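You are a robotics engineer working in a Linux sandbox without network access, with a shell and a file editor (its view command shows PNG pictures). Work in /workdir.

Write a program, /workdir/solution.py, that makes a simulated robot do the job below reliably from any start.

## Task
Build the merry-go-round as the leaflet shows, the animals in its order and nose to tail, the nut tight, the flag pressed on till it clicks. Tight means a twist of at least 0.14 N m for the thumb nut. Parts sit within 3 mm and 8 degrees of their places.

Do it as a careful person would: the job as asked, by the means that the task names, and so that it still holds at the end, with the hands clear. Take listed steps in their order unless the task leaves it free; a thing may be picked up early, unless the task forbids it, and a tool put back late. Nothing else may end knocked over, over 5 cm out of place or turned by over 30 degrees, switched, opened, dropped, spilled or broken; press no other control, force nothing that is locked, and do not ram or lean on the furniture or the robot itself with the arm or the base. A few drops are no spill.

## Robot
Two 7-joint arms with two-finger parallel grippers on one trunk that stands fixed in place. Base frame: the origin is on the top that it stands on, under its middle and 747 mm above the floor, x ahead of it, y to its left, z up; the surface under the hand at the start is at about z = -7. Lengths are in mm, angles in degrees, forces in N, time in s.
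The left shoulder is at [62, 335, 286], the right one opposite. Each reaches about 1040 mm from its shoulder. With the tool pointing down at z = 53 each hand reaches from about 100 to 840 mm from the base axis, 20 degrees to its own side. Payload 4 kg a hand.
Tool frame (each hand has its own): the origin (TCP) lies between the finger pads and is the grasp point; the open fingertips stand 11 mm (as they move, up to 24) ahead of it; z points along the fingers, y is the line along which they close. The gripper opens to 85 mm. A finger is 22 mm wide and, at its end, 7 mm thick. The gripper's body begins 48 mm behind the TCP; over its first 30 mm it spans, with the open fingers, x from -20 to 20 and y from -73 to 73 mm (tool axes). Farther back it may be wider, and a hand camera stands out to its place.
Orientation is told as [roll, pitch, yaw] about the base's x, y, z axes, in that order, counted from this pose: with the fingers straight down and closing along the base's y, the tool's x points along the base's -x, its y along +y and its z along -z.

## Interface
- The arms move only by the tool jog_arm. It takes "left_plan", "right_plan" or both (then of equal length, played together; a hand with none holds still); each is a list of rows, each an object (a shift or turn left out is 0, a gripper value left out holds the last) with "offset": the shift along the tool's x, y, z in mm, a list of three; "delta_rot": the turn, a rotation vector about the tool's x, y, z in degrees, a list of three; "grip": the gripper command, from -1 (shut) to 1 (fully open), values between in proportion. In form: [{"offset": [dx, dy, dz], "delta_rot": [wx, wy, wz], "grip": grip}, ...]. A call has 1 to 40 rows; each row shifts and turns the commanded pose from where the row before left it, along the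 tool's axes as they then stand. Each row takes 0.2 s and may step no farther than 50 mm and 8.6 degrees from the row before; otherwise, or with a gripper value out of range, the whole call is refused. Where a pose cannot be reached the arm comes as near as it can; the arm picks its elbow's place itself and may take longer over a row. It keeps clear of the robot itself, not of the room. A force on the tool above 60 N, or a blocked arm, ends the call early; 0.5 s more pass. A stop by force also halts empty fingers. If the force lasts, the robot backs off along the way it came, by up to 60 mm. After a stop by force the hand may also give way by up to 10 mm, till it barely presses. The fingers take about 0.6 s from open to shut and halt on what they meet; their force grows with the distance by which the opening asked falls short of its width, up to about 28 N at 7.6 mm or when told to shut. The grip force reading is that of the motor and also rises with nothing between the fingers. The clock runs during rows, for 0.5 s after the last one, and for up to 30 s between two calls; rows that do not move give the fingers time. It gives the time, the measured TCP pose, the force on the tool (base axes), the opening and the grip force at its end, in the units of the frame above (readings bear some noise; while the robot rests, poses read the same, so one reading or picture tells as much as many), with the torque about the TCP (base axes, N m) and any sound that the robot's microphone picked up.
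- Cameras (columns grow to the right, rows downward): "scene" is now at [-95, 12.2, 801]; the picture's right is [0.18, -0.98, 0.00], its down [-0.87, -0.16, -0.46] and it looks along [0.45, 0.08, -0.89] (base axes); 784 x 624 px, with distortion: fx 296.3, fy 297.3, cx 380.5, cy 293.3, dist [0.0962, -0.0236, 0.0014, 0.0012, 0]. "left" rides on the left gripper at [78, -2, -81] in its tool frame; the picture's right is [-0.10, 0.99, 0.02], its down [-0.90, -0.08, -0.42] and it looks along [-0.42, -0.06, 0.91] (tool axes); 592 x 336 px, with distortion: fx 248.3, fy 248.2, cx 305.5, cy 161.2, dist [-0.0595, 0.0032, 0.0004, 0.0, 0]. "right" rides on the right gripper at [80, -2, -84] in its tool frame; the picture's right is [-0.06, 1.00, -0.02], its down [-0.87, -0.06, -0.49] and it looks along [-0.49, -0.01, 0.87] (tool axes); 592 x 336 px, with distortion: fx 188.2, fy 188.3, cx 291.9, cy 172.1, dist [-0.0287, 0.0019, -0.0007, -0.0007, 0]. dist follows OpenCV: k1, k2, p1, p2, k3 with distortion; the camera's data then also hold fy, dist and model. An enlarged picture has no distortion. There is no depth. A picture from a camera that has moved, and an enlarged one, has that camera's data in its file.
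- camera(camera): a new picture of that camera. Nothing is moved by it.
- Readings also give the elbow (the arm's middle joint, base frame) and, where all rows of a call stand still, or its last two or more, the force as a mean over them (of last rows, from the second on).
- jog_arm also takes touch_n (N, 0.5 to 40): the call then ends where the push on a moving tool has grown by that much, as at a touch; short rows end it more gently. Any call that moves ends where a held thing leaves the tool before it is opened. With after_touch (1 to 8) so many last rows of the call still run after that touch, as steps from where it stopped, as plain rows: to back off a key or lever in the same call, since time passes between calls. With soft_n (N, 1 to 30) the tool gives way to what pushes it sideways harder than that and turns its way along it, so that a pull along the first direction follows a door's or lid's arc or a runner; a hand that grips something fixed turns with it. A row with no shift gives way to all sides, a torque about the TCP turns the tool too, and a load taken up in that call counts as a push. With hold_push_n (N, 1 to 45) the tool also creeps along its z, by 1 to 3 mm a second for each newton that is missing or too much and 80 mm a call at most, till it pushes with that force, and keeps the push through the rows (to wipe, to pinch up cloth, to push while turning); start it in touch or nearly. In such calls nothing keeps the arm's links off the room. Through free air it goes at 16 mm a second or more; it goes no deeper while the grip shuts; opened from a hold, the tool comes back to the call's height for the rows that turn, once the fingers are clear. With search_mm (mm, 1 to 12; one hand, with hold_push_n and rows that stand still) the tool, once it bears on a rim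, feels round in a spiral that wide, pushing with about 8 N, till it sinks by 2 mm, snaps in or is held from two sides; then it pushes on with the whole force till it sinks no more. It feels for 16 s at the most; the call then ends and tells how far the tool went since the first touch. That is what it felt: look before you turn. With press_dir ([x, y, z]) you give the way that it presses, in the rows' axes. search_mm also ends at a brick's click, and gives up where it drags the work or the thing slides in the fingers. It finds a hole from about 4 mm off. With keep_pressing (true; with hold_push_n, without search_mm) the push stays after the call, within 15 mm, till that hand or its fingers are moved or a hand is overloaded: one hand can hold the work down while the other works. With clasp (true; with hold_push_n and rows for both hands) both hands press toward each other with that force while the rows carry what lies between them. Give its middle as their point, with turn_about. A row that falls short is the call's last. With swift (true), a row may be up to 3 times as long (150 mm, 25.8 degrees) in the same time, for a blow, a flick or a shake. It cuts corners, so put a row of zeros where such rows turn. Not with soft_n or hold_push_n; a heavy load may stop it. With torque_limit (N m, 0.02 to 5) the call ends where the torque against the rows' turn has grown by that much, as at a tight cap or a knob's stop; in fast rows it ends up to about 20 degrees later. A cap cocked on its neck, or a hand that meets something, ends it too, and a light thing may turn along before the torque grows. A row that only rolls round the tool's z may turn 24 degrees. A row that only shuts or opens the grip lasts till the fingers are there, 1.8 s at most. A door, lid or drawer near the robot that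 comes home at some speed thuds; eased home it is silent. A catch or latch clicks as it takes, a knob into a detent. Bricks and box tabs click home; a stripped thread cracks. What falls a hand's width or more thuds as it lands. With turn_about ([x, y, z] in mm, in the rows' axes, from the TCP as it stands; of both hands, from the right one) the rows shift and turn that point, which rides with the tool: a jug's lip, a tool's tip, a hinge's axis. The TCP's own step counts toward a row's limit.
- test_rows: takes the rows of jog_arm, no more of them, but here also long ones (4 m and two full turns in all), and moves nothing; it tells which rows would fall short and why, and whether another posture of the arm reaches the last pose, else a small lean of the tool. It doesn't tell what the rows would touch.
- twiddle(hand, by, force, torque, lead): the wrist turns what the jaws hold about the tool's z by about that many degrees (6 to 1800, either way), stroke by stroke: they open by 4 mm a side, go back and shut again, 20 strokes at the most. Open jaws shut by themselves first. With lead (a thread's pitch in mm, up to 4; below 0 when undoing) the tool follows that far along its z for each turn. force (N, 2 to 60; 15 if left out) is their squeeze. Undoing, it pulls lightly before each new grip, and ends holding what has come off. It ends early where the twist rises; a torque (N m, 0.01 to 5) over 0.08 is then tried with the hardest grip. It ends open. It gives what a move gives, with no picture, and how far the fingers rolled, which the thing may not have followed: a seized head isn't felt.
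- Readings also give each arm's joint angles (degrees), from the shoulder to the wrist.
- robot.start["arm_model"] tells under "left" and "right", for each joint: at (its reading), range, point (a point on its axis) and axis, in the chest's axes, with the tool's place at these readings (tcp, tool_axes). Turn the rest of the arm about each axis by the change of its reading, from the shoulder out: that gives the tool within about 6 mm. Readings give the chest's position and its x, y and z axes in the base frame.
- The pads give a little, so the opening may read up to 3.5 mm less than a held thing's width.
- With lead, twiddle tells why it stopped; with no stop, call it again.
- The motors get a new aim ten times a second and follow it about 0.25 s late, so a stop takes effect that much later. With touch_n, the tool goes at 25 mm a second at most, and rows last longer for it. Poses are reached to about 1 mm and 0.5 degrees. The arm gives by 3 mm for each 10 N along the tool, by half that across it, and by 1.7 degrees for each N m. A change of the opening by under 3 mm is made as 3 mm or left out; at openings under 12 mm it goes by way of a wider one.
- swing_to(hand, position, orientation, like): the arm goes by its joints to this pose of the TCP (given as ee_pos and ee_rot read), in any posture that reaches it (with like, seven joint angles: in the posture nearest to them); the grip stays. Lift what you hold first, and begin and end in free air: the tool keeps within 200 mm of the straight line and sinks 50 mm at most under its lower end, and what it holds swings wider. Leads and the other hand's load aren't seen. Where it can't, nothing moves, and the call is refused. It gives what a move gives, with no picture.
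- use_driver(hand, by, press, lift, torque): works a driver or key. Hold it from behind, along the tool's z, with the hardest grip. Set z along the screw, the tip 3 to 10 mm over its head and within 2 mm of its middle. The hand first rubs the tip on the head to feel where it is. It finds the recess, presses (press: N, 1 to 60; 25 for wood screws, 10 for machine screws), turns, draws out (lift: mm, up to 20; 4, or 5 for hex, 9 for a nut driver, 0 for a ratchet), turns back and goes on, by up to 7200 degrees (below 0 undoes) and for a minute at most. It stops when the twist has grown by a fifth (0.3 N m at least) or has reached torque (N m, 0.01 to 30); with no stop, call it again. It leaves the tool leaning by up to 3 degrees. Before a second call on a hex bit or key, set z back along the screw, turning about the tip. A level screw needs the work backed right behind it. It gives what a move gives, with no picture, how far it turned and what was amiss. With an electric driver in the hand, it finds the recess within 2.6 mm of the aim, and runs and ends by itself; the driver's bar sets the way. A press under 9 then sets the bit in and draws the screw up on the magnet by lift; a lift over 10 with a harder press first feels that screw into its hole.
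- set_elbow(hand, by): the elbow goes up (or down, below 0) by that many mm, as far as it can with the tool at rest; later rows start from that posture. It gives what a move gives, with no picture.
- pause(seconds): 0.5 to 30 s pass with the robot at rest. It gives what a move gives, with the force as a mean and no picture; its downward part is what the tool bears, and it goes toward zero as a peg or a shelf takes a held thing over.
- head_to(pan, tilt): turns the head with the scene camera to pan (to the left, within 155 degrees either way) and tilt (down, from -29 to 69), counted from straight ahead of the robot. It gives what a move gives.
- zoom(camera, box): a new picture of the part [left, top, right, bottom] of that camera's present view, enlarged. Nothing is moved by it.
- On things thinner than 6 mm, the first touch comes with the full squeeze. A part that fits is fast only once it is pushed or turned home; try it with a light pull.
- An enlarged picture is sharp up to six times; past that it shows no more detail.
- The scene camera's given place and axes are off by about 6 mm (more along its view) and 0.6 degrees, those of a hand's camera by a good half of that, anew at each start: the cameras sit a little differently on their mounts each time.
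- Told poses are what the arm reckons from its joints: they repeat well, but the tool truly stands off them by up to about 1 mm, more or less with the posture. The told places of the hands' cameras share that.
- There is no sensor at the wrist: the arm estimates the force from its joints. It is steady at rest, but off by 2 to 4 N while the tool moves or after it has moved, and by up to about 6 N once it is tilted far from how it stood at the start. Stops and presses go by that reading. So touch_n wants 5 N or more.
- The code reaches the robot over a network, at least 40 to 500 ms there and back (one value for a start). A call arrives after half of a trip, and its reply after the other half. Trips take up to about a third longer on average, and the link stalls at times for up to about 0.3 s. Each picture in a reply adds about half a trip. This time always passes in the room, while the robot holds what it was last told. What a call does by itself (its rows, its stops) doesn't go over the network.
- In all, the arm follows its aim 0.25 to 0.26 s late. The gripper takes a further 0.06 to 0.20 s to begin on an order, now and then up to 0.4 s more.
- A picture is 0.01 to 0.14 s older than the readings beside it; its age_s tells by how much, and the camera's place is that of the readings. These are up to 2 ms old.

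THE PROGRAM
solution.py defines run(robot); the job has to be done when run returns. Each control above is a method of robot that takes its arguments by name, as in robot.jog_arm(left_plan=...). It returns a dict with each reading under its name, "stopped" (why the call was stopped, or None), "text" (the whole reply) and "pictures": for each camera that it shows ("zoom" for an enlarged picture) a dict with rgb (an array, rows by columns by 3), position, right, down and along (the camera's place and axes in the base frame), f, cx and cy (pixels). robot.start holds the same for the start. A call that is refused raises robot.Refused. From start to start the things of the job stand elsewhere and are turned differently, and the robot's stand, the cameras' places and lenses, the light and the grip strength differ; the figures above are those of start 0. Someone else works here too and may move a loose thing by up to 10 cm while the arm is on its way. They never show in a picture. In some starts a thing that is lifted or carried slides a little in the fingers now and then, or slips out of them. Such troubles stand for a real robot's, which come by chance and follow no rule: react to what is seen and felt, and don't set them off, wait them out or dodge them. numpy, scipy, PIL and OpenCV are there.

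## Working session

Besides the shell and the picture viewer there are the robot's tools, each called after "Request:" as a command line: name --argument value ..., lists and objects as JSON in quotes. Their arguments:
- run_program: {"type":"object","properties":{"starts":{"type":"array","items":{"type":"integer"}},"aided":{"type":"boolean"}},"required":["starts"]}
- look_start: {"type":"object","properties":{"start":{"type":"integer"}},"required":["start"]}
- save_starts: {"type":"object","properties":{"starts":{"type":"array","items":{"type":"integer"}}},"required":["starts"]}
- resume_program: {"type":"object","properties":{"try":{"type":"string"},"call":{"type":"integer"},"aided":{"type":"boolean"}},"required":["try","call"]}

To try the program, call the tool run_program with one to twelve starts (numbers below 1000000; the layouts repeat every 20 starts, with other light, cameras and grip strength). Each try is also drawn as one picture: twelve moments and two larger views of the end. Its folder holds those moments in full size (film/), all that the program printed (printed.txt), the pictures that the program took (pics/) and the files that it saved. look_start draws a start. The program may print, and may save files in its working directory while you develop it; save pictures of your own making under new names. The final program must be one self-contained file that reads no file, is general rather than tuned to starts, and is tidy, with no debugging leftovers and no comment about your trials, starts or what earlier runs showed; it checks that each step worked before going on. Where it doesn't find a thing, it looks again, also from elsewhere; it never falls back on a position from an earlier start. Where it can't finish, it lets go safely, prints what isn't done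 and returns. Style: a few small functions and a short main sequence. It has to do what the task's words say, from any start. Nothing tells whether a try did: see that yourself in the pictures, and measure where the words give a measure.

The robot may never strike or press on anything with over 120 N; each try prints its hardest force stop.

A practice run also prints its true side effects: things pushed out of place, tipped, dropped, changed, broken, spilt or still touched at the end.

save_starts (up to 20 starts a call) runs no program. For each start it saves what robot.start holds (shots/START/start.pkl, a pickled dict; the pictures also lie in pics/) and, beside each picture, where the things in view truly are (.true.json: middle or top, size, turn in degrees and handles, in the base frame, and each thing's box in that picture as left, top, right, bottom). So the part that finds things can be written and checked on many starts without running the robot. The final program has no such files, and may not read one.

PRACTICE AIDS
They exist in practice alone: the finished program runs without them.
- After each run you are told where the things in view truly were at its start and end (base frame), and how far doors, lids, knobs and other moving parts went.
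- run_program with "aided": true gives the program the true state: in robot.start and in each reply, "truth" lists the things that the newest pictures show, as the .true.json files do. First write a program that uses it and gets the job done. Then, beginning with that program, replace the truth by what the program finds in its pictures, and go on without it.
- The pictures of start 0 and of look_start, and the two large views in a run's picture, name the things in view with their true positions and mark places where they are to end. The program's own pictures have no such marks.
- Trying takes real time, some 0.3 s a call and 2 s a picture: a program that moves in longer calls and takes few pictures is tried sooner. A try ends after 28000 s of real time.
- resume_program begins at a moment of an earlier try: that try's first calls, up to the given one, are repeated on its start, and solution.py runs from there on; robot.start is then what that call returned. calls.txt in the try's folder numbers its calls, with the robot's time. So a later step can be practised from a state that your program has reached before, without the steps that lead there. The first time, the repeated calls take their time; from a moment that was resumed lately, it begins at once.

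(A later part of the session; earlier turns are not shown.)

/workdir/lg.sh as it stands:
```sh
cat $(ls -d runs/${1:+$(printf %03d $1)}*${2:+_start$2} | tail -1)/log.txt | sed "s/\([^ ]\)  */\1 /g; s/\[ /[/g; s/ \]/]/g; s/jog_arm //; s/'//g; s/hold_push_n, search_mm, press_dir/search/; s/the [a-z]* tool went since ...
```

```bash
cd /workdir && wc -l src/* && cat src/h_build.py src/m_main.py
```

```text
  110 src/a_pose.py
  237 src/b_shapes.py
  175 src/c_vision.py
  145 src/e_room.py
  219 src/f_hand.py
  174 src/g_find.py
  327 src/h_build.py
  111 src/m_main.py
 1498 total


# ---------------------------------------------------------------- handling the parts

def animal_holds(x, z, width, slant=0):
    """By the flanks if it stands or has tipped onto an end; across its outline if it lies on its side."""
    return ([(shift(along, 0, 14), 10) for along in (-16, -10, 10, 16)]
            + [(shift(z=28.5) @ turn('y', pitch) @ shift(z=-7), 10) for pitch in range(60, 360, 60)]
            + [(shift(x, 0, z) @ turn('YXZ', [slant, side, 90]) @ shift(z=-3.5), width) for side in (-90, 90)])


def lying_hold(x, z, yaw, width):
    return shift(x, 0, z) @ turn('YZ', [-90, yaw]), width


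# Where a part can be held: the place of the pads' lowest corners, with z up and y across the jaws, and its width there.
HOLDS = {
    'collar': [(shift(z=1.8), 26), lying_hold(11, 13, 0, 26)],
    'deck': [(shift(z=13) @ turn('z', yaw), 30) for yaw in range(0, 90, 18)],
    'column': [(shift(z=25), 22), lying_hold(9, 36, 0, 22), lying_hold(9, 22, 90, 44)],
    'roof': [(shift(z=22), 30)],
    'nut': [(shift(z=3), 28), lying_hold(12, 16, 0, 28)],
    'flag': [(shift(z=4), 18), lying_hold(7, 13, 0, 18), lying_hold(6, 6, 0, 18), lying_hold(3, 23, 90, 46)],
    'horse': animal_holds(0.5, 34, 50), 'elephant': animal_holds(2, 26, 46),
    'parrot': animal_holds(3.2, 31.4, 19, 35), 'fish': animal_holds(0, 33, 48),
}
LEANS = 0, -7, 7, -14, 14, -22, 22, -29, 29, -36, 36, -43, 43, -50, 50, -56
SHORT_OF_SEAT = {'nut': 11, 'flag': 3}  # how high they rest before they are screwed or pressed home
DABS = [(0, 0), (0, 0), (0, 0.8), (0, -0.8), (1.3, 0), (-1.3, 0),
        (1.3, 1), (-1.3, -1), (1.3, -1), (-1.3, 1), (2.8, 0), (-2.8, 0)]  # where a tab feels for its slot
BACK = shift(z=-35)  # from a grip to where the fingers are clear of the part


def grips(thing):
    """Ways to hold a thing as it lies: cost, tool pose in its frame, width, opening and the poses that it applies to."""
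    for hold, width in HOLDS[thing.name]:
        width, poses = width * thing.scale, [pose for pose in thing.alike() if tilt(pose @ hold) < 38]
        for yaw, lean, play in product((0,) if len(poses) == 18 or thing.name == 'deck' else (0, 180), LEANS, (14, 6)):
            off = np.clip(lean / 3, -8, 8)
            tips = tool_at((0, 0, (11 - abs(off)) * np.sin(np.radians(abs(lean)))), yaw, lean)
            grip = scaled(hold, thing.scale) @ tips @ shift(-off, 0, -fingertip(width))
            lever = norm(apply(grip, [0, 0, 15])[:2]) if tilt(hold) < 45 else 0
            yield abs(lean + 15) / 60 + 1.5 * (play < 10) + (lever / 20) ** 2 + width / 14, grip, width, width + play, poses


def stances(hand, poses, opening):
    """Cost, joint angles and pose for those tool poses that the hand can come to, leave and lift a part from."""
    for pose in poses:
        cost = hand.strain([pose @ BACK, pose, shift(z=max(60, 260 - pose[2, 3])) @ pose]) + hand.room.whim()
        if cost < np.inf:
            cost += hand.crowding([pose, pose @ scaled(BACK, 0.4), pose @ BACK], opening)
        if cost < np.inf:  # clutter that has no model stands at the far side of the table
            yield cost + max(0, apply(pose, [40, 0, -120])[0] - 430) / 80, posture(hand.shoulder, pose), pose


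def takes(hand, thing):
    """The grips by which the hand can take a thing, easiest first, each with its stances."""
    options = [(cost, grip, width, opening, list(stances(hand, [pose @ grip for pose in poses], opening)))
               for cost, grip, width, opening, poses in grips(thing)]
    return sorted((option for option in options if option[-1]), key=itemgetter(0))


def plan(hand, name, options, goals):
    """The cost of the easiest take that brings a thing to a goal, and its tool poses, width and opening."""
    best = np.inf, None
    with hand.room.without([name]):
        for cost, grip, width, opening, picks in options:
            for end in stances(hand, [goal @ grip for goal in goals if cost + 1 < best[0]], opening):
                total, start = min(((cost + pick[0] + end[0] + abs(pick[1] - end[1]).max() / 120, pick[2])
                                    for pick in picks), key=itemgetter(0))
                if total < best[0] and hand.crowding([end[2]], width) < np.inf:
                    best = total, (start, end[2], width, opening)
    return best


def slot_costs(hand, name, options):
    """What it costs to set an animal in its slot after a turn of the deck, and the angle of that turn."""
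    room, axis = hand.room, hand.room['deck'].pose[:3, 3]
    for angle in sorted(range(-180, 180, 15), key=abs):
        room.move_built(orbit(axis, angle))
        cost = plan(hand, name, options, [room.seat(name)])[0]
        room.move_built(orbit(axis, -angle))
        yield cost, angle


def stopover(hand, thing, options, seats):
    """A plan that puts a thing on the rack, in a slot if it can, so that another grip takes it on from there."""
    def leads_on(stop):
        onward = takes(taker, thing.at(stop))
        if thing.name in ANIMALS and tilt(stop) < tilt(thing.pose) - 45:
            return bool(onward)
        if thing.name in ANIMALS and tilt(stop) < 20:
            return any(cost < np.inf for cost, _ in slot_costs(taker, thing.name, onward))
        return plan(taker, thing.name, onward, seats + slots)[1]

    room, taker, rack = hand.room, nearer_hand(hand, 'rack'), level(hand.room['rack'].pose)
    slots = [rack @ scaled(slot, thing.scale) @ turn('z', yaw) for slot, yaw in product(RACK_SLOTS, (0, 180))]
    slots = [slot for slot in slots if thing.name in ANIMALS and room.gap(thing.at(slot), 'rack') > 5]
    ways = [thing.at(way) for way in thing.attitudes()[thing.name in ANIMALS:] if tilt(way) < tilt(thing.pose) + 25]
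    tops = [rack @ scaled(shift(x, y, 14), thing.scale) @ turn('z', yaw) @ shift(*-way.middle[:2]) @ way.alike()[0]
            for way in sorted(ways, key=lambda way: -way.pose[2, :3] @ thing.pose[2, :3])[:3]
            for x, y, yaw in product((-5, -35), range(90, -91, -45), range(0, 360, 30))]
    for stop in slots + [top for top in tops if room.gap(thing.at(top), 'rack') > 22]:
        first = plan(hand, thing.name, options, [stop])[1]
        if first and leads_on(stop):
            return first


def nearer_hand(hand, name):
    return hand if (hand.room[name].middle[1] - hand.room.anchor.middle[1] - 60) * hand.side > 0 else hand.partner


def reach(hand, name, pose, opening):
    """Brings the fingers to a thing, after a last look from just in front of it."""
    room, before = hand.room, hand.room[name]
    hand.open(opening)
    hand.travel(pose @ BACK)
    if not glance(hand, before, (1, 1, 0.6 * (name not in room.built), 0.05, 0.05, 0.5)):
        raise Trouble(f'the {name} is no longer where it was')
    pose = room[name].pose @ inv(before.pose) @ pose
    hand.move(pose @ BACK)
    if hand.feel(pose, 4) and hand.miss(pose) > 4:
        raise Trouble(f'the fingers met something on their way to the {name}')


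def pick(hand, name, pose, width, opening):
    reach(hand, name, pose, opening)
    hand.open(0)
    if abs(hand.opening - width) > 5:
        raise Trouble(f'the fingers missed the {name}')
    hand.held = hand.room[name].at(inv(hand.pose) @ hand.room[name].pose)
    hand.room.known.discard(name)


def side_views(hand, held):
    """The other hand's picture of a held thing, if it has a good one, set right by where it sees the merry-go-round."""
    room, partner = hand.room, hand.partner
    partner.open(85)
    blinds = partner.blinds(partner.pose) + hand.blinds(hand.pose, False, 130)
    bearings, picture = partner.portrait(room.anchor, blinds), partner.portrait(held, blinds)
    score, seen = nudge(bearings.slide(room.anchor, 10, 2)[1], bearings, 3, room.others(room.anchor.name) + [held])
    picture.tool = shift(*(room.anchor.middle - seen.middle)) @ picture.tool
    return [picture] if score > SEEN and picture.share(held, room.others()) > 0.35 else []


def check_hold(hand):
    """Looks from both hands how the held thing sits between the fingers: it may have slid or swung."""
    def merit(pair):  # one picture alone is easily taken in
        slip, swing = norm(pair[1].middle - held.middle), tilt(inv(held.pose) @ pair[1].pose)
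        return pair[0] - slip / (30 * len(pictures)) - swing / 200

    held, pads, others = hand.held.at(hand.pose @ hand.held.pose), hand.pose @ shift(z=18), hand.room.others()
    own = hand.portrait(held, hand.blinds(hand.pose, False))
    slid = [held.at(shift(z=z) @ pads @ shift(x) @ turn('y', swing) @ inv(pads) @ held.pose)
            for x, z, swing in product((-3, 0, 3), range(-22, 9, 2), range(-24, 25, 6))]
    for pictures in [own] + side_views(hand, held), [own]:
        slid.sort(key=lambda guess: sum(picture.slide(guess, 0, 2)[0] for picture in pictures))
        score, best = max((fit(guess, pictures, (1.5, 0.5, 1.5, 0.7, 3, 0.7), 2, others, hand.pose)
                           for guess in [held] + slid[-8:]), key=merit)
        if score > SEEN:
            seen = nudge(best, own, 1)[1]
            hand.held = seen.at(inv(hand.pose) @ seen.pose)
            return


def check_holder(hand, name, hover):
    """Looks past the held thing at what it is to go onto, from as near to a pose above that as may be."""
    room, planned = hand.room, hand.room[name].pose
    for _ in range(3):
        above = shift(*(room[name].pose - planned)[:2, 3]) @ hover
        aside = [(0, 0, 0)] + list(product((50, 110, 190), range(0, 360, 45), (10, 70)))
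        options = [((r + z) / 130, shift(*apply(turn('z', yaw), [r, 0, z])) @ above) for r, yaw, z in aside]
        go_to_see(hand, room[name], options)
        if glance(hand, room[name].at(level(room[name].pose)), (3, 3, 0, 0, 0, 2)):
            return
        search(hand, name)
    raise Trouble(f'the {name} cannot be made out')


def ease_on(hand):
    """Pushes a ring that has caught on the rod and, if it stays, feels round for the way on."""
    caught = hand.pose[2, 3]
    hand.jog([{}] * 6, hold_push_n=8, press_dir=hand.down)
    if hand.pose[2, 3] > caught - 3.5:
        hand.jog([{}] * 3, hold_push_n=8, search_mm=4, press_dir=hand.down)


def lower(hand, depth, on_rod=False):
    """Lowers the held thing, feeling its way where it catches on the rod; tells whether it rests at about that depth."""
    height = hand.pose[2, 3] - depth
    for tries in range(5 * on_rod, -1, -1):
        touched = hand.feel(shift(z=height - 13 - hand.pose[2, 3]) @ hand.pose, 2.5 if on_rod else 1.3)
        if hand.pose[2, 3] < height + (10 if depth > 50 else 3.5):
            return touched
        if tries:
            ease_on(hand)
    return False


def place(hand, holder, goal, opening):
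    """Sets the held thing down at a pose on a holder, straight from above, and lets go."""
    room, name = hand.room, hand.held.name
    on_rod = holder != 'rack' and name not in ANIMALS
    rise = room.table + ROD_TIP * hand.held.scale + 20 - goal[2, 3] if on_rod else 30
    goal = inv(level(room[holder].pose)) @ shift(z=rise) @ goal

    def hover():
        return level(room[holder].pose) @ goal @ shift(*offset) @ inv(hand.held.pose)

    for offset in [(0, 0)] * 3 if on_rod else DABS:
        check_holder(hand, holder, hover())
        hand.travel(hover())
        check_hold(hand)
        glance(hand, room[holder], (1, 1, 0, 0, 0, 1))
        hand.travel(hover(), 0.4)
        hand.sink(shift(z=-15) @ hover())
        if lower(hand, rise - 15, on_rod):
            room.put(hand.held.at(hand.pose @ hand.held.pose))
            hand.open(opening)
            return hand.move(hand.pose @ BACK, within=2)
        hand.move(shift(z=hover()[2, 3] - hand.pose[2, 3]) @ hand.pose, within=2)
    raise Trouble(f'the {name} does not go home')


def touches(point, leans):
    """Tool poses that bring the shut fingertips to just above a point."""
    return [tool_at(point + [0, 0, 4], yaw, lean) @ shift(-np.clip(lean / 2, -9, 9), 0, -fingertip(0))
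            for yaw, lean in product(range(0, 360, 20), leans)]


def stroke(hand, poses, name):
    """Draws a thing along under the shut fingertips, which follow poses that lie just above it."""
    reach(hand, name, poses[0], 0)
    hand.feel(shift(z=-14) @ hand.pose, 1)
    lowered = shift(*(hand.pose - poses[0])[:3, 3])
    hand.follow([lowered @ pose for pose in poses[1:]], 4, hold_push_n=6, press_dir=hand.down)
    hand.move(shift(z=20) @ hand.pose, within=2)


def turning_stroke(hand, angle):
    """A hand and its tool poses that turn the deck by an angle, if there are any."""
    room, axis = hand.room, hand.room['deck'].pose[:3, 3]
    rim = apply(room['deck'].pose, np.array([60, 0, 10]) * room['deck'].scale)
    tips = [tip for yaw in range(0, 360, 45) for tip in touches(apply(orbit(axis, yaw), rim), (0, -22, 22))]
    starts = [(cost, (each, [orbit(axis, part) @ tip for part in spaced(0, angle, 15)]))
              for each in (hand, hand.partner) for cost, _, tip in stances(each, tips, 0)]
    with room.without(room.built):  # what is built keeps its distance, as it turns with the hand
        return cheapest(starts, lambda way: way[0].strain(way[1]) + way[0].crowding(way[1] + [way[1][-1] @ BACK], 0))


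def turn_deck(hand, name, options):
    """Turns the deck, if that is worth it, so that an animal's slot comes to where it is easiest to get at."""
    room, period = hand.room, 360 / len(hand.room['deck'].alike())  # on a bare deck any slot will do
    turns = [(cost, angle, remainder(angle, period)) for cost, angle in slot_costs(hand, name, options) if cost < np.inf]
    for _, angle, needed in sorted(turns, key=lambda row: row[0] + bool(row[2]) + abs(row[2]) / 450):
        way = needed and turning_stroke(hand, needed)
        if way:
            stroke(*way, 'deck')
        if way or not needed:
            room.move_built(orbit(room['deck'].pose[:3, 3], angle))
            return way and locate(way[0], 'deck')


def carry(hand, name):
    """Takes a part to its seat or, where no grip serves at both ends, to a stopover; tells whether there was a way."""
    room, thing = hand.room, hand.room[name]
    options = takes(hand, thing)
    if name in ANIMALS:
        turn_deck(hand, name, options)
    seats = thing.at(room.seat(name) @ shift(z=SHORT_OF_SEAT.get(name, 0))).alike()
    if name == 'deck':
        seats = [seat @ turn('z', yaw) for seat, yaw in product(seats, range(0, 90, 18))]
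    holder, way = room.anchor.name, plan(hand, name, options, seats)[1]
    if way is None:
        holder, way = 'rack', stopover(hand, thing, options, seats)
    if way:
        start, end, width, opening = way
        pick(hand, name, start, width, opening)
        place(hand, holder, end @ inv(start) @ thing.pose, opening)
    return bool(way)


def drag(hand, name):
    """Draws a part to where there are more ways to grip it; tells whether there was such a place."""
    room, thing = hand.room, hand.room[name]
    body = thing.points[norm((thing.points - thing.patch)[:, :2], axis=1) < 14]
    top = body[body[:, 2] > body[:, 2].max() - 2].mean(0)
    tips = touches(top, LEANS) if thing.size[2] < 38 or tilt(thing.pose) > 20 else []
    board = max(thing.middle[1] + 1, room.anchor.middle[1] + 40)  # it lies to the left and has no model
    options = [(cost - tilt(pose) / 20, pose) for cost, _, pose in stances(hand, tips, 0)]
    with room.without([name]):
        strokes = [(len(takes(hand, thing)), None)]
        for length, yaw in product((30, 60, 100, 150), range(0, 360, 30)):
            moves = [shift(*apply(turn('z', yaw), [part, 0, 0])) for part in spaced(15, length, 15)]
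            moved = thing.at(moves[-1] @ thing.pose)
            fall = room.ground(thing.middle, name) - room.ground(apply(scaled(moves[-1], 1.2), thing.middle), name)
            gaps = [room.gap(thing.at(shift(z=3) @ move @ thing.pose)) for move in [shift()] + moves]
            if min(gaps[1:]) > min(0, gaps[0]) and moved.middle[1] < board:
                pose = cheapest(options, lambda pose: sum(next(stances(hand, [move @ pose], 0), [np.inf])[0]
                                                          for move in moves[::-3]))
                if pose is not None:
                    strokes.append((len(takes(hand, moved)) / (1 + length / 200 + abs(fall) / 5), [pose, moves[-1] @ pose]))
    _, poses = max(strokes, key=itemgetter(0))
    if poses:
        stroke(hand, poses, name)
    return bool(poses)


def is_seated(hand, name, above=0):
    """Looks whether a part sits where it belongs, or at most so much higher."""
    room = hand.room
    locate(hand, name)
    if norm((room[name].middle - room.seat(name)[:3, 3])[:2]) < 120:
        glance(hand, room.anchor, (3, 3, 0, 0, 0, 2))
    errors = [to_vector(inv(room.seat(name)) @ pose) for pose in room[name].alike()]
    return any(norm(e[:2]) < 3 and -3 < e[2] < above + 3 and norm(e[3:6 if name in ANIMALS else 5]) < 8 for e in errors)


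def let_go(hand):
    """Puts a held thing back where it was taken and draws the hand away."""
    if hand.held:
        origin = hand.room[hand.held.name].pose @ inv(hand.held.pose)
        hand.travel(shift(z=20) @ origin, 0.3)
        lower(hand, 20)
    if hand.pose[2, 3] < 250:
        hand.open(min(85, hand.opening + 8))
        hand.move(hand.pose @ BACK, within=2)


# ---------------------------------------------------------------- the job

TORQUE = 0.2  # N m, safely over the 0.14 that count as tight


def prepare(right):
    """Parks the hands, calibrates their cameras, reads the leaflet and finds the parts."""
    left = right.partner
    for hand in left, right:
        hand.rise()
    for hand in left, right:
        hand.swing(hand.parking)
        hand.balance()
    search(right, 'leaflet')
    right.travel(lookouts(right, False)[2])
    search(right, 'base')
    calibrate(right, 0.05)
    right.room.order = read_leaflet(right)
    right.travel(right.parking)
    left.room.note_tub(left)
    calibrate(left, 0.0005)
    left.travel(left.parking)
    search(right, 'deck', 'roof', 'rack', 'column', *ANIMALS, 'collar', 'nut', 'flag')
    for name in ANIMALS:
        locate(right, name)
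    left.parking, right.parking = post(left), post(right)
    return True


def mount(hand, name):
    """Brings a part nearer to its seat unless it is seen to be there; tells whether it was."""
    room, hand = hand.room, nearer_hand(hand, name)
    room.count_built(name, False)
    if room.setbacks:
        search(nearer_hand(hand, 'rack'), 'rack', skip=2)
    if is_seated(hand, name, SHORT_OF_SEAT.get(name, 0)):
        room.count_built(name, True)
        return True
    for other in room.others(name, 'rack', 'leaflet', *room.built):
        if other.name in SHAPES and other.distance(room[name].points, 30).min() < 30:
            locate(hand, other.name)
    if not any(means(each, name) for means, each in product((carry, drag), (hand, hand.partner))):
        raise Trouble(f'the {name} cannot be taken as it lies')
    return False


def reach_from_above(hand, name, point, opening):
    """Brings the fingertips of the hand that is best placed for it straight down to a point; gives that hand."""
    poses = [tool_at(point, yaw, 0) @ shift(z=-fingertip(opening)) for yaw in range(0, 360, 20)]
    options = [(cost, each, pose) for each in (hand, hand.partner) for cost, _, pose in stances(each, poses, opening)]
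    if not options:
        raise Trouble(f'the {name} is out of reach')
    _, hand, pose = min(options, key=itemgetter(0))
    reach(hand, name, pose, opening)
    return hand


def tighten(hand, name):
    """Screws the nut down; tells whether it took the twist and is seen to sit on the roof."""
    nut = hand.room[name]
    hand = reach_from_above(hand, name, nut.middle - [0, 0, 2], nut.size[0] + 14)
    twists = (hand.call(hand.robot.twiddle, hand=hand.name, by=720, torque=TORQUE, lead=1.25) for _ in range(5))
    tight = any('rose to the torque' in reply['text'] for reply in twists)
    hand.move(hand.pose @ BACK, within=2)
    return is_seated(hand, name) and tight


def press(hand, name):
    """Presses on the flag's pole, harder and harder; tells whether it clicked and is seen to sit on the rod."""
    flag = hand.room[name]
    if not hand.room.clicked:
        hand = reach_from_above(hand, name, apply(flag.pose, [0, 0, flag.size[2] + 3]), 0)
        hand.feel(hand.pose @ shift(z=8), 1)
        for force in range(12, 46, 4):
            if not hand.room.clicked:
                hand.jog([{}] * 6, hold_push_n=force)
        hand.move(hand.pose @ BACK, within=2)
    return is_seated(hand, name) and hand.room.clicked


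def attempt(hand, step, *names):
    """Goes at a step until it is seen to have worked; tells whether it has."""
    hand.room.setbacks = 0
    for _ in range(10):
        try:
            if step(hand, *names):
                return True
        except Trouble as trouble:
            print(f'Trying again: {trouble}.')
            hand.room.setbacks += 1
            for each in hand, hand.partner:
                with suppress(Trouble):
                    let_go(each)
    return False


def run(robot):
    room = Room()
    left, right = Hand(robot, room, 'left'), Hand(robot, room, 'right')
    left.partner, right.partner = right, left
    ready = attempt(right, prepare)
    steps = [(mount, name) for name in ('collar', 'deck', *room.order, 'column', *room.order, 'roof', 'nut')]
    steps += [(tighten, 'nut'), (mount, 'flag'), (press, 'flag')]
    while ready and steps and attempt(right, *steps[0]):
        steps.pop(0)
    for hand in left, right:
        with suppress(Trouble):
            hand.travel(hand.parking)
    print('Not done: ' + ', '.join(f'{step.__name__} {name}' for step, name in steps) if steps else 'All done.')
```

```bash
cd /workdir && cat sh.py | head -40; python sh.py 3 43:37 188 189 191 215 220 221; ls runs/043_*start37/ runs/043_*start37/film
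```

```text
from dev import *
class Run:
    def __init__(s,a,b):
        s.dir=sorted(glob.glob(f'/workdir/runs/{int(a):03d}_start{b}'))[-1]; s.P=pickle.load(open(s.dir+'/log.pkl','rb'))
        s.files=sorted(glob.glob(s.dir+'/pics/*zoom*.png'),key=lambda f:int(f.split('/')[-1].split('_')[0]))
    def get(s,k):
        d=s.P[k]; h=Hand.__new__(Hand); h.name,h.pose,h.mount,h.grey,h.opening=d['hand'],d['tool'],d['mount'],d['grey'],d['opening']
        h.held=d['held'] and Thing(*d['held']); room=h.room=Room(); room.table,room.known,room.built,room.growths=d['table'],set(d['known']),list(d['built']),(1,)
        for n,(sc,pose) in d['things'].items(): room[n].scale,room[n].pose=sc,pose
        room.order=['horse','elephant','parrot','fish']; room.count_built('x',False)
        p=Picture(h,dict(rgb=cv2.imread(s.files[k])[...,::-1],f=d['f'],cx=d['c'][0],cy=d['c'][1]),h.pose,h.blinds(h.pose,'check_hold' not in d['stack'])); p.d=d
        p.best=max(d['fits'],key=lambda f:f[0]+f[4],default=None); p.thing=p.best and room[p.best[1]].at(p.best[3]); return p
if __name__=='__main__':
    ims=[]; cols=int(sys.argv[1])
    for a in sys.argv[2:]:
        if ':' in a: r=Run(*a.split(':')); continue
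        p=r.get(int(a)); im=draw(p,*([p.thing] if p.best else []),others=p.hand.room.others(p.best[1]) if p.best else [])
        cv2.putText(im,f"{a} {p.d['stack'][-1]} {p.best[1]} {p.best[0]:.2f}" if p.best else a,(3,20),0,.7,(0,0,255),2); ims.append(im)
    mont(ims,'v/a.png',cols,min(592,1260//cols))
runs/043_start37/:
calls.txt
film
film.png
joints.txt
log.pkl
log.txt
pics
printed.txt
solution.py

runs/043_start37/film:
00_0s.png
01_53s.png
02_100s.png
03_162s.png
04_269s.png
05_441s.png
06_729s.png
07_954s.png
08_1182s.png
09_1470s.png
10_1903s.png
11_2327s.png
```

```bash
cd /workdir && cat src/e_room.py src/f_hand.py; cat t50.py; cat t40.py
```

```text
# ---------------------------------------------------------------- the room

HEIGHTS = {'base': 0, 'collar': 20, 'deck': 30, 'column': 58, 'roof': 102, 'nut': 134, 'flag': 150}
ROD_TIP = 161


def plane(height):
    """A grid of points over the table."""
    return np.mgrid[-40:640:2.0, -700:720:2.0, :1].transpose(3, 1, 2, 0)[0] + [0, 0, height]


class Room:
    """What is known about the table and the things on it."""

    def __init__(self):
        self.things = {name: Thing(name) for name in SHAPES}
        self.known, self.built, self.order = set(), ['base'], list(ANIMALS)
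        self.table, self.sides, self.growths = -5.0, (-460, 460), (0.93, 1, 1.07)
        self.clicked, self.setbacks = False, 0
        arm = [Solid(rectangle(0, 50, -20, 400)), block(112, 112, 30, shift(z=10))]
        mast = [Solid(rectangle(0, 60, -20, 900)), block(145, 110, 80, shift(12, 0, 170))]
        self.fixtures = [Thing('arm', 1, shift(60, y), arm) for y in (-330, 330)] + [Thing('mast', 1, shift(), mast)]

    def __getitem__(self, name):
        return self.things[name]

    @property
    def anchor(self):
        """The topmost of the large discs on the rod: it shows where the merry-go-round stands."""
        return self[[name for name in self.built if name in ('base', 'deck', 'roof')][-1]]

    def whim(self):
        """A random cost that grows with each setback, so that a step is tried in other ways."""
        return self.setbacks * np.random.random()

    def others(self, *names):
        """All that is known but the named things; the animals that are built in count as a part of the deck."""
        names += tuple(name for name in self.built if name in ANIMALS)
        return [self[name] for name in SHAPES if name in self.known and name not in names] + self.fixtures

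    def count_built(self, name, built):
        self.built = [part for part in self.built if part != name] + [name] * built
        riders = [SHAPES[animal][0].at(slot) for animal, slot in zip(self.order, DECK_SLOTS) if animal in self.built]
        self.things['deck'] = Thing('deck', self['deck'].scale, self['deck'].pose, SHAPES['deck'] + riders)

    @contextmanager
    def without(self, names):
        known, self.known = self.known, self.known - set(names)
        yield
        self.known = known

    def gap(self, thing, *ignored):
        """How far a thing is from the nearest other one, up to 30 mm."""
        return min(other.distance(thing.points, 30).min(initial=30) for other in self.others(thing.name, *ignored))

    def put(self, thing):
        self.things[thing.name] = thing
        self.known.add(thing.name)

    def move_built(self, motion):
        for name in self.built:
            self.put(self[name].at(motion @ self[name].pose))

    def note(self, thing):
        """Takes over a new sighting; what is built moves as one."""
        if thing.name == self.anchor.name and self.anchor.pose is not None:
            thing = thing.at(max(thing.alike(), key=lambda pose: pose[:3, 0] @ self.anchor.pose[:3, 0]))
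            self.move_built(level(thing.pose) @ inv(level(self.anchor.pose)))
        self.put(thing)

    def measure(self, base):
        """Takes the table's height and extent and the size of the kit from the base."""
        self.table, self.growths = base.pose[2, 3], (1,)
        self.sides = min(-460, base.pose[1, 3] - 620), max(460, base.pose[1, 3] + 560)
        self.note(base)
        for name in SHAPES.keys() - {'leaflet'}:
            self[name].scale = base.scale

    def note_tub(self, hand):
        """Makes an obstacle of the blue tub that stands behind the parts, and of all that is behind it."""
        picture = hand.picture(blinds=hand.blinds(hand.pose) + [self['leaflet'].points])
        grid = plane(self.table + 100)
        blue = sample(likeness(picture.rgb, 'base') * picture.clear, picture.project(grid)) > 0.6
        blobs = cv2.connectedComponents(cv2.medianBlur(np.uint8(blue & (grid[..., 1] > self['base'].middle[1] + 190)), 3))[1]
        points = grid[(blobs > 0) & (np.bincount(blobs.ravel())[blobs] > 600)]
        if len(points):
            hull = cv2.convexHull(np.float32(points[:, None, :2] + [(-13, -13), (-13, 13), (250, 0)]).reshape(-1, 2))
            outline = cv2.approxPolyDP(hull, 3, True)[:, 0] @ [1, 1j]
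            self.fixtures.append(Thing('tub', 1, shift(z=self.table + 100), [slab(outline, 100)]))

    def seat(self, name):
        """The pose of a part in the finished merry-go-round."""
        scale = self['base'].scale
        if name in ANIMALS:
            return level(self['deck'].pose) @ scaled(DECK_SLOTS[self.order.index(name)], scale)
        return shift(*self.anchor.pose[:3, 3]) @ shift(z=(HEIGHTS[name] - HEIGHTS[self.anchor.name]) * scale)

    def ground(self, point, name):
        """The height of the top on which a thing would rest at a point."""
        plumb = np.r_[point[:2], self.table] + np.c_[50:-0.1:-0.2] * [0, 0, 1]
        inside = plumb[:, 2] < self.table + 0.1
        for top in self.others(name):
            if top.name in ('rack', 'base', 'deck', 'roof') and name not in ('rack', 'base', 'leaflet'):
                inside |= top.distance(plumb, 1) < 0.1
        return self[name].pose[2, 3] if name in self.built[1:] else plumb[inside.argmax(), 2]

    def settled(self, thing, eye):
        """A sighting rid of a tilt too slight to be seen, and drawn out of its ground along the line of sight."""
        if thing.name in RINGS:
            thing = thing.at(thing.alike()[0])
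        if tilt(thing.pose) * thing.size.max() < 190:
            thing = thing.at(level(thing.pose)).centred(thing.middle)
        bottom, sight = thing.pose[2, 3] if tilt(thing.pose) < 10 else thing.points[:, 2].min(), unit(eye - thing.middle)
        sunk = (self.ground(thing.middle, thing.name) - bottom) / sight[2]
        return thing.centred(thing.middle + sight * sunk * (0 < sunk < 9 and thing.name not in ('leaflet', *self.built)))

    def spots(self, picture, name):
        """The likeliest places of a thing by its colour, leaving out what is known to be something else."""
        hue, radius, place = PATCHES[name]
        grid = plane(self.table + place[2])
        like = sample(likeness(picture.rgb, name) * picture.clear, picture.project(grid))
        patch = cv2.GaussianBlur(like, (0, 0), radius / 4) - cv2.GaussianBlur(like, (0, 0), radius * 0.8)
        peaks = (patch == cv2.dilate(patch, np.ones((radius, radius)))) & (patch > 0.05)
        if name == 'rack':  # the board on the other side is of the same wood
            peaks &= grid[..., 1] < self['base'].middle[1]
        away = 200
        for haunt in self[name], self['rack' if name in ANIMALS else name]:
            if haunt.pose is not None:
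                away = np.minimum(haunt.distance(grid[peaks], 200), away)
        spots = grid[peaks][np.argsort(-patch[peaks] / (away + 100))]
        rays = spots[:, None] + unit(picture.eye - spots)[:, None] * np.c_[-30:400:5]
        mimics = [other for other in self.others(name, 'rack') if other.name not in PATCHES or other.name == 'leaflet'
                  or other.name != 'horse' and np.cos(np.radians(PATCHES[other.name][0] - (hue or 0))) > 0.85]
        return spots[np.all([other.distance(rays, 5).min(1, initial=9) > 3 for other in mimics], axis=0)]

    def guesses(self, picture, name, spot, rises=(0,)):
        """A thing in each pose in which it might show its colour at a spot, or higher up on the line of sight."""
        sight = picture.eye - spot
        grounds = {self.ground(spot + sight * rise / sight[2], name) for rise in rises}
        for way, ground, growth in product(self[name].resting_ways(), grounds, self.growths if name == 'base' else [1]):
            patch = self[name].at(way).patch
            place = spot + sight * (ground + patch[2] - spot[2]) / sight[2]
            yield self[name].at(shift(*(place - patch)) @ way, growth)


# ---------------------------------------------------------------- the hands

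def fingertip(opening):
    """How far the fingertips stand ahead of the tool's origin."""
    return np.interp(opening, [0, 30, 50, 70, 85], [24.5, 23.5, 21, 16.5, 11.5])


def spaced(start, end, spacing):
    return np.linspace(start, end, int(np.max(np.abs(np.subtract(end, start))) / spacing) + 2)


@lru_cache(None)
def gripper(opening):
    """Points that fill the gripper, piece by piece, from cross-sections (z, x from and to, y from and to)."""
    tip, half = fingertip(opening), opening / 2
    finger = [(tip, -11, 11, half, half + 7), (tip - 7, -11, 11, half, half + 13.5), (tip - 37, -11, 11, half, half + 14),
              (tip - 44, -19.5, 19.5, half + 4, 35 + opening * 0.4), (tip - 93, -19.5, 19.5, 8, 65 + opening / 11)]
    body = [(-48, -30, 30, 0, 20), (-78, -38, 38, 0, 38), (-84, -55, 40, 0, 30), (-125, -55, 45, 0, 38),
            (-140, -46, 75, 0, 46), (-350, -46, 55, 0, 46)]
    camera = [(-80, 66, 98, 0, 16), (-112, 40, 98, 0, 16)]
    pieces = []
    for part, side in product((finger, body, camera), (-1, 1)):
        for near, far in zip(part, part[1:]):
            gap = 4 + (tip - near[0]) / 14
            pieces.append(np.array([(x, y * side, z) for z, *sides in spaced(near, far, gap)
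                                    for x, y in product(spaced(*sides[:2], gap), spaced(*sides[2:], gap))]))
    return pieces


class Hand:
    """An arm with its gripper and camera. The pose of a held thing is kept in the tool's frame."""

    def __init__(self, robot, room, name):
        self.robot, self.room, self.name, self.side = robot, room, name, 1 if name == 'left' else -1
        self.shoulder = np.array([60, 330 * self.side, 286])
        self.limits = np.array([[-99 + 14 * self.side, -40, 20, -72, 18, -186],
                                [99 + 14 * self.side, 110, 141, 72, 112, 186]])
        self.parking = tool_at((400, 370 * self.side, 350), 180, 0)
        self.held = self.partner = None
        self.read(robot.start)
        self.lens = robot.camera(camera=name)['pictures'][name]
        camera = shift(*self.lens['position'])
        camera[:3, :3] = np.c_[self.lens['right'], self.lens['down'], self.lens['along']]
        self.mount, self.grey = inv(self.pose) @ from_vector(to_vector(camera)), 1

    def read(self, reply):
        place, angles = reply[self.name + '_ee_pos'], reply[self.name + '_ee_rot']
        self.pose = shift(*place) @ turn('xyz', angles) @ turn('y', 180)
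        self.opening = reply[self.name + '_gripper_width']
        self.joints, self.elbow = reply[self.name + '_joint angles'], reply[self.name + '_elbow']

    @property
    def down(self):
        return (-self.pose[2, :3]).tolist()

    def call(self, control, **arguments):
        try:
            reply = control(**arguments)
        except self.robot.Refused as refusal:
            raise Trouble(f'the robot refused: {refusal}') from None
        self.read(reply)
        self.room.clicked |= any(sound in reply['text'].partition('heard')[2] for sound in ('snap', 'click'))
        if self.held and ('left the tool' in reply['text'] or self.opening < 4):
            lost, self.held = self.held, None
            self.room[lost.name].pose = self.pose @ lost.pose
            raise Trouble(f'the {lost.name} slipped out of the fingers')
        return reply

    def jog(self, rows, **options):
        return self.call(self.robot.jog_arm, **{self.name + '_plan': rows}, **options)

    def open(self, opening):
        self.held = None
        self.jog([{'grip': float(opening / 42.5 - 1)}])

    def follow(self, poses, step, **options):
        """Goes through poses in rows of at most step mm; tells whether a touch that it felt for ended that."""
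        rows = []
        for start, end in zip([self.pose, *poses], poses):
            way = to_vector(inv(start) @ end)
            shares = spaced(0, 1, 1 / max(norm(way[:3]) / step, norm(way[3:]) / 8, 0.5))
            stops = [from_vector(way * share) for share in shares]
            rows += [to_vector(inv(a) @ b).tolist() for a, b in zip(stops, stops[1:])]
        for first in range(0, len(rows), 40):
            reply = self.jog([{'offset': row[:3], 'delta_rot': row[3:]} for row in rows[first:first + 40]], **options)
            if reply['stopped'] and not options and 'left the tool' not in reply['text']:
                raise Trouble(f'the {self.name} hand was stopped on its way')
            if reply['stopped']:
                return True
        return False

    def miss(self, pose):
        return norm(to_vector(inv(self.pose) @ pose))

    def move(self, pose, step=12, within=0.3):
        """Goes straight to a pose through free air."""
        for _ in range(3):
            if self.miss(pose) > within:
                self.follow([pose], step)
        if self.miss(pose) > 3:
            raise Trouble(f'the {self.name} hand fell short of its aim')

    def feel(self, pose, step):
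        """Goes slowly towards a pose; tells whether it touched something."""
        return self.follow([pose], step, touch_n=7)

    def sink(self, pose):
        """Goes down to a pose in steps. The joints stick a little, so each step takes out only part of the error."""
        for height in np.linspace(self.pose[2, 3], pose[2, 3], 7)[1:]:
            if self.feel(shift(*(pose - self.pose)[:2, 3] / 3, height - self.pose[2, 3]) @ self.pose, 3):
                break

    def rise(self):
        self.follow([shift(z=370 - self.pose[2, 3]) @ self.pose], 40)

    def raise_elbow(self):
        """Brings the elbow back up: it drifts aside as the tool turns, and must stay off the walls."""
        drift = abs(np.sin(np.radians(self.joints[1])) * self.joints[2])
        if drift > (5 if abs(np.subtract(self.room.sides, self.elbow[1])).min() < 150 else 13):
            self.call(self.robot.set_elbow, hand=self.name, by=150)

    def swing(self, pose):
        """Goes to a pose by the joints, into the posture that the plans count on."""
        like = np.insert(posture(self.shoulder, pose) * [-self.side, 1, 1, self.side, 1, self.side], 2, 0)
        angles = Rotation.from_matrix((pose @ turn('y', 180))[:3, :3]).as_euler('xyz', degrees=True)
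        self.call(self.robot.swing_to, hand=self.name, position=pose[:3, 3].tolist(), orientation=angles.tolist(),
                  like=like.tolist())

    def strain(self, poses, slack=0):
        """How near poses bring the joints to their ends; infinite if the arm cannot pass through them."""
        joints = np.unwrap([posture(self.shoulder, pose) for pose in poses], period=360, axis=0)
        joints[:, 5] -= 360 * round((joints[:, 5].min() + joints[:, 5].max()) / 720)
        straighter = [0, 0, 0, 0, min(8, 4 * self.room.setbacks), 0]  # a nearly straight wrist may flip over
        spare = np.minimum(joints - self.limits[0] + straighter, self.limits[1] - joints).min(0)
        elbows = self.shoulder[1] + UPPER_ARM * np.sin(np.radians(joints[joints[:, 1] < 0, :2])).prod(1)
        walled = np.minimum(elbows - self.room.sides[0], self.room.sides[1] - elbows) < 125 - 3 * slack
        if spare.min() < -slack or walled.any() or abs(np.diff(joints, axis=0)).max(initial=0) > 120:
            return np.inf
        return np.exp(-spare / 12).sum()

    def crowding(self, poses, opening, margin=0):
        """How near the hand comes to things at some poses; infinite if it would not clear them."""
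        own = np.concatenate(gripper(round(opening)))[::5 if margin else 1]
        load = self.held.points if self.held else own[:0]
        need = margin + 0.8 + np.r_[(fingertip(opening) - own[:, 2]) / 22, [0] * len(load)]
        points = np.array([apply(pose, np.r_[own, load]) for pose in poses])
        y, z = points[..., 1], points[..., 2]
        walls = np.minimum(y - self.room.sides[0], self.room.sides[1] - y) + np.r_[[margin] * len(own), [99] * len(load)]
        parked = self.partner.parking[:3, 3]
        gaps = [walls, z - self.room.table, np.maximum(self.side * (y - parked[1]) - 60, parked[2] - 30 - z)]
        gaps += [thing.distance(points, 25 + margin) for thing in self.room.others()]
        tightness = np.array([(gap / need).min() for gap in gaps])
        return np.inf if tightness.min() < 1 else (tightness ** -2).sum()

    def clear_way(self, goal):
        """The lowest clear path to a goal: straight up, across by the joints and straight down."""
        def rises(pose, margin):
            for height in 0, 15, 30, 60, 100, 140, 180, 230, 290:
                above = shift(z=height) @ pose
                if self.strain([pose, above], 5) + self.crowding([above], self.opening, margin) < np.inf:
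                    yield height, posture(self.shoulder, above)

        for margin in 25 if self.held else 10, 6, 0.5:
            ends = product(rises(self.pose, margin), rises(goal, margin))
            for (_, start), (_, end) in sorted(ends, key=lambda pair: pair[0][0] + pair[1][0]):
                start[5] += 360 * round((self.joints[6] * self.side - start[5]) / 360)  # the wrist may be past half a turn
                path = [forward(self.shoulder, joints) for joints in spaced(start, end, 2.2)]
                if self.crowding(path, self.opening, margin - 0.5) < np.inf:
                    return path

    def travel(self, goal, within=2):
        """Goes to a pose by a way that is clear of all that is known, with the other hand out of the way."""
        if self.miss(goal) < 5:
            return self.move(goal, within=within)
        if goal is not self.parking:
            self.partner.travel(self.partner.parking)
        path = self.clear_way(goal)
        if path is None or self.joints[5] < 0:  # the plans do not hold for a wrist that has flipped over
            self.rise()
            self.swing(self.parking)
            path = self.clear_way(goal)
        if path is None:
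            raise Trouble(f'the {self.name} hand has no clear way')
        self.move(path[0], within=2)
        poses = path[3:-1:3] + path[-1:]
        for first in range(0, len(poses), 6):
            self.follow(poses[first:first + 6], 40)
            self.raise_elbow()
        self.move(goal, within=within)

    def blinds(self, pose, with_held=True, depth=83):
        """The front pieces of the gripper at a pose, and what it holds, as clouds of points."""
        pieces = [piece for piece in gripper(round(self.opening)) if piece[:, 2].min() > -depth]
        return [apply(pose, piece) for piece in pieces + ([self.held.points] if self.held and with_held else [])]

    def picture(self, point=None, radius=0, blinds=None):
        """A picture of the camera's whole view, or of what lies within a radius of a point."""
        size = np.array(self.lens['rgb'].shape[1::-1])
        middle = half = size / 2
        if point is not None:
            local = apply(inv(self.pose @ self.mount), point)
            ray = np.clip(local[:2] / max(local[2], 1), -2, 2)
            ray *= np.polyval([self.lens['dist'][1], self.lens['dist'][0], 1], ray @ ray)
            half = size * np.clip(radius * self.lens['f'] / max(local[2], 1) / size[1], 1 / 12, 1 / 2)
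            middle = np.clip(ray * self.lens['f'] + [self.lens['cx'], self.lens['cy']], half, size - half)
        box = [round(edge) for edge in np.r_[middle - half, middle + half]]
        data = self.robot.zoom(camera=self.name, box=box)['pictures']['zoom']
        return Picture(self, data, self.pose, blinds or self.blinds(self.pose))

    def balance(self):
        """Takes the bare table in front of the robot as light grey."""
        picture = self.picture()
        pixels = picture.project(plane(0)[50:110, 200:500])
        self.grey = np.median(sample(picture.rgb, pixels)[sample(picture.clear, pixels) > 0.9], axis=0) / 1.35

    def portrait(self, thing, blinds=None):
        return self.picture(thing.middle, thing.size.max() / 2 + 18, blinds)
from t48 import *
print(th.middle,room['leaflet'].points[:,0].min())
for h in R,L:
  o=takes(h,th); print(h.name,len(o),sorted({yl(p[2]) for x in o for p in x[-1]}))
for cost,grip,w,op,poses in grips(th):
    if poses and True:
        P=poses[0]@grip
        if abs(yl(P)[1])<9: print(yl(P),round(op),why(R,[P,P@BACK],op)+jl(R,P))
from w2 import *
import t12
run,st,k=map(int,sys.argv[1:4]); n=sys.argv[4]
room,L,R=state(run,st,k); t=room[n]; print(t.middle,tilt(t.pose),room['base'].middle,room['rack'].middle)
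rk=room['rack']; room.put(rk.at(shift(z=room.table-rk.pose[2,3])@level(rk.pose)))
t=room.settled(t,t.middle+[0,0,200]); room.put(t); print(t.middle)
G=drag.__globals__; G['stroke']=lambda h,n,P:print('STROKE',h.name,yl(P[0]),(P[1]-P[0])[:3,3])
for h in R,L:
    t0=time.time(); print(h.name,len(takes(h,t)),drag(h,n),time.time()-t0)
```

View /workdir/v/a.png

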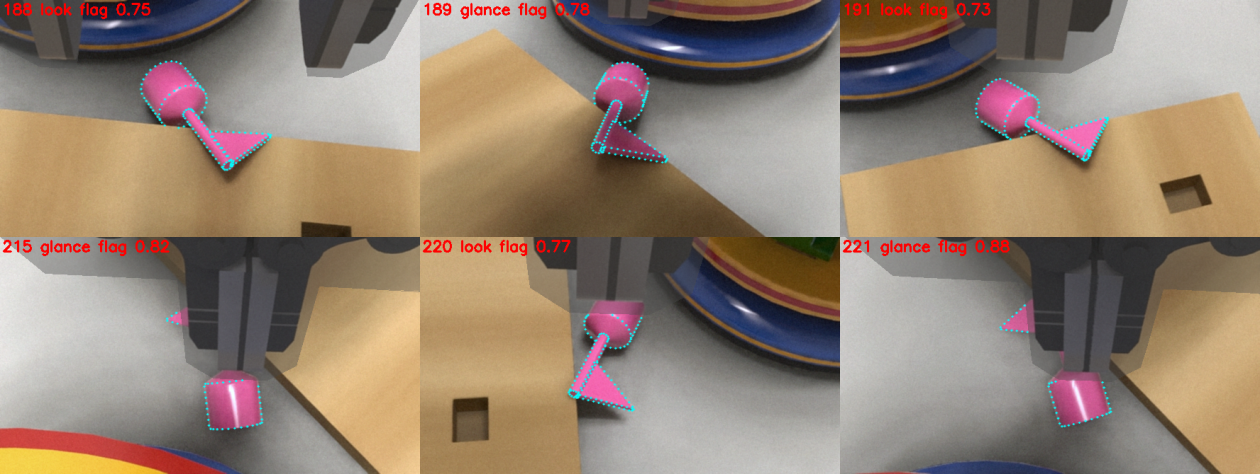

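```bash
cd /workdir; grep -n "flag" -B1 -A4 src/b_shapes.py | head -80; cat t48.py w2.py; bash lg.sh 43 37 | grep -i "flag" | head -12
```

```text
113-    'nut': ring(14, 13, 4.3),
114:    'flag': [Solid(pairs(3, 0, 9, 0, 9, 15, 1.8, 18.5, 1.8, 46, 0, 46, 0, 13, 3, 13)),
115-             Solid(pairs(1, 30, 21, 38, 1, 46), 2)],
116-    'horse': animal((-3, 30.4, 6, 4), (17, 43.3), 4, 20.3, 9.2, 22, 17.8, 11.1, 21.6, 12.8, 13.2, 25.6,
117-                    17.5, 38.7, 24, 36, 25.5, 39.9, 16.6, 48.2, 14.8, 48.2, 13, 52, 12, 47.5, 6.4, 34.4,
118-                    -3, 35.6, -10, 34.6, -15, 31.7, -24.6, 28.7, -23.6, 22.6, -17.2, 26.6, -16.8, 24.6,
--
138-FALLEN = {name: [(90, 0)] for name in RINGS}
139:FALLEN['flag'] = [(96, 76), (96, 128), (96, 180), (96, -128), (96, -76), (73, 80), (73, -80)]
140-FALLEN.update({name: [(90, 90), (90, -90), *product(tips, [0])] for name, tips in zip(ANIMALS, (
141-    (54, 98, -79, -169), (72, -48, -133), (69, 154, -58, -90), (56, 81, -56, -78, -148)))})
142-
143-# The patch of colour that gives a thing away: its hue (None for white), its radius and its place.
--
146-    'column': (130, 12, (0, 0, 33)), 'roof': (358, 65, (0, 0, 12)), 'nut': (268, 13, (0, 0, 8)),
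147:    'flag': (332, 10, (0, 0, 9)), 'horse': (None, 12, (0, 0, 30)), 'elephant': (226, 13, (0, 0, 30)),
148-    'parrot': (128, 13, (0, 0, 30)), 'fish': (22, 13, (0, 0, 30)), 'rack': (36, 110, (0, 0, 14)),
149-    'leaflet': (355, 35, apply(SHEET, (121, 0, 48))),
150-}
151-
from w2 import *
run,st,k=map(int,sys.argv[1:4]); n=sys.argv[4]
room,L,R=state(run,st,k); room.sides=(min(-460,room['base'].middle[1]-620),max(460,room['base'].middle[1]+560))
th=room[n]; SELF=[]
def why(h,poses,opening):
    own=np.concatenate(gripper(round(opening))); need=.8+(fingertip(opening)-own[:,2])/22
    pts=np.array([apply(p,own) for p in poses]); o=''
    for t in room.others(*SELF):
        g=t.distance(pts,25)-need
        if g.min()<0: o+=f'{t.name[:4]}{g.min():.1f} '
    g=pts[...,2]-room.table-need
    if g.min()<0: o+=f'table{g.min():.1f} '
    return o
def jl(h,P):
    o=''
    for p in P@BACK,P,shift(z=max(60,260-P[2,3]))@P:
        q=posture(h.shoulder,p); bad=(q<h.limits[0])|(q>h.limits[1]); o+=''.join(f'q{i+1}={q[i]:.0f}' for i in np.nonzero(bad)[0])+','
    return o.strip(',')
if __name__=='__main__':
  rack=level(room['rack'].pose); slots=[rack@scaled(s,th.scale)@turn('z',y) for s,y in product(RACK_SLOTS,(0,180))]; slots=[s for s in slots if room.gap(th.at(s),'rack')>5]
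  print([(s[:2,3].round(),round(bearing(s[:,0]))) for s in slots])
  for cost,grip,w,op,poses in grips(th):
    P=room.seat(n)@grip
    if poses and op-w<10 and not why(R,[P,P@scaled(BACK,.4),P@BACK],op)+why(R,[P],w):
        print(yl(grip),grip[0,3].round(),' | '.join(why(R,[s@grip,s@grip@BACK],op)+jl(R,s@grip) for s in slots))
from t12 import *
from sh import Run
import dev
def state(run,st,k):
    room,L,R=world(st%20); room.order=['horse','elephant','parrot','fish']; r=Run(run,st); q=r.get(k).hand.room
    room.known=set()
    for n in q.known: room.put(q[n])
    room.built=q.built; room.table=q.table; room.count_built('x',False)
    for h in L,R: h.mount=[d for d in r.P if d['hand']==h.name][-1]['mount']
    return room,L,R
591 locate flag p96 0.80 [325.2 -5.2 14.6] y33 t71.4 err[0.2 -0.2 0.6] y34 t72
1691 locate flag p188 0.75 [324.8 -5.3 14.5] y33 t71.8 err[-0.2 -0.3 0.5] y34 t72
1691 is_seated flag False [45.6 -90.6 -152.4 59.5 40.3 7.1]
1726 glance flag True p189 0.78 d[-0.2 0.1 -0.4] y33.1
1737 stroke flag right (140, 22) (140, 22) 2
1737 drag flag True (139, 22)
1751 locate flag p191 0.73 [324.8 -5 14.5] y34 t71.8 err[-0.2 -1 0.5] y34 t72
1751 is_seated flag False [45.6 -90.5 -152.4 59.4 40.4 7.3]
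1786 glance flag True p192 0.80 d[0.1 0 -0.4] y33.5
1799 stroke flag right (140, 22) (140, 22) 2
1799 drag flag True (140, 22)
1813 locate flag p194 0.68 [325.7 -4.6 14.7] y34 t71.9 err[0.7 -0.6 0.7] y34 t72
```

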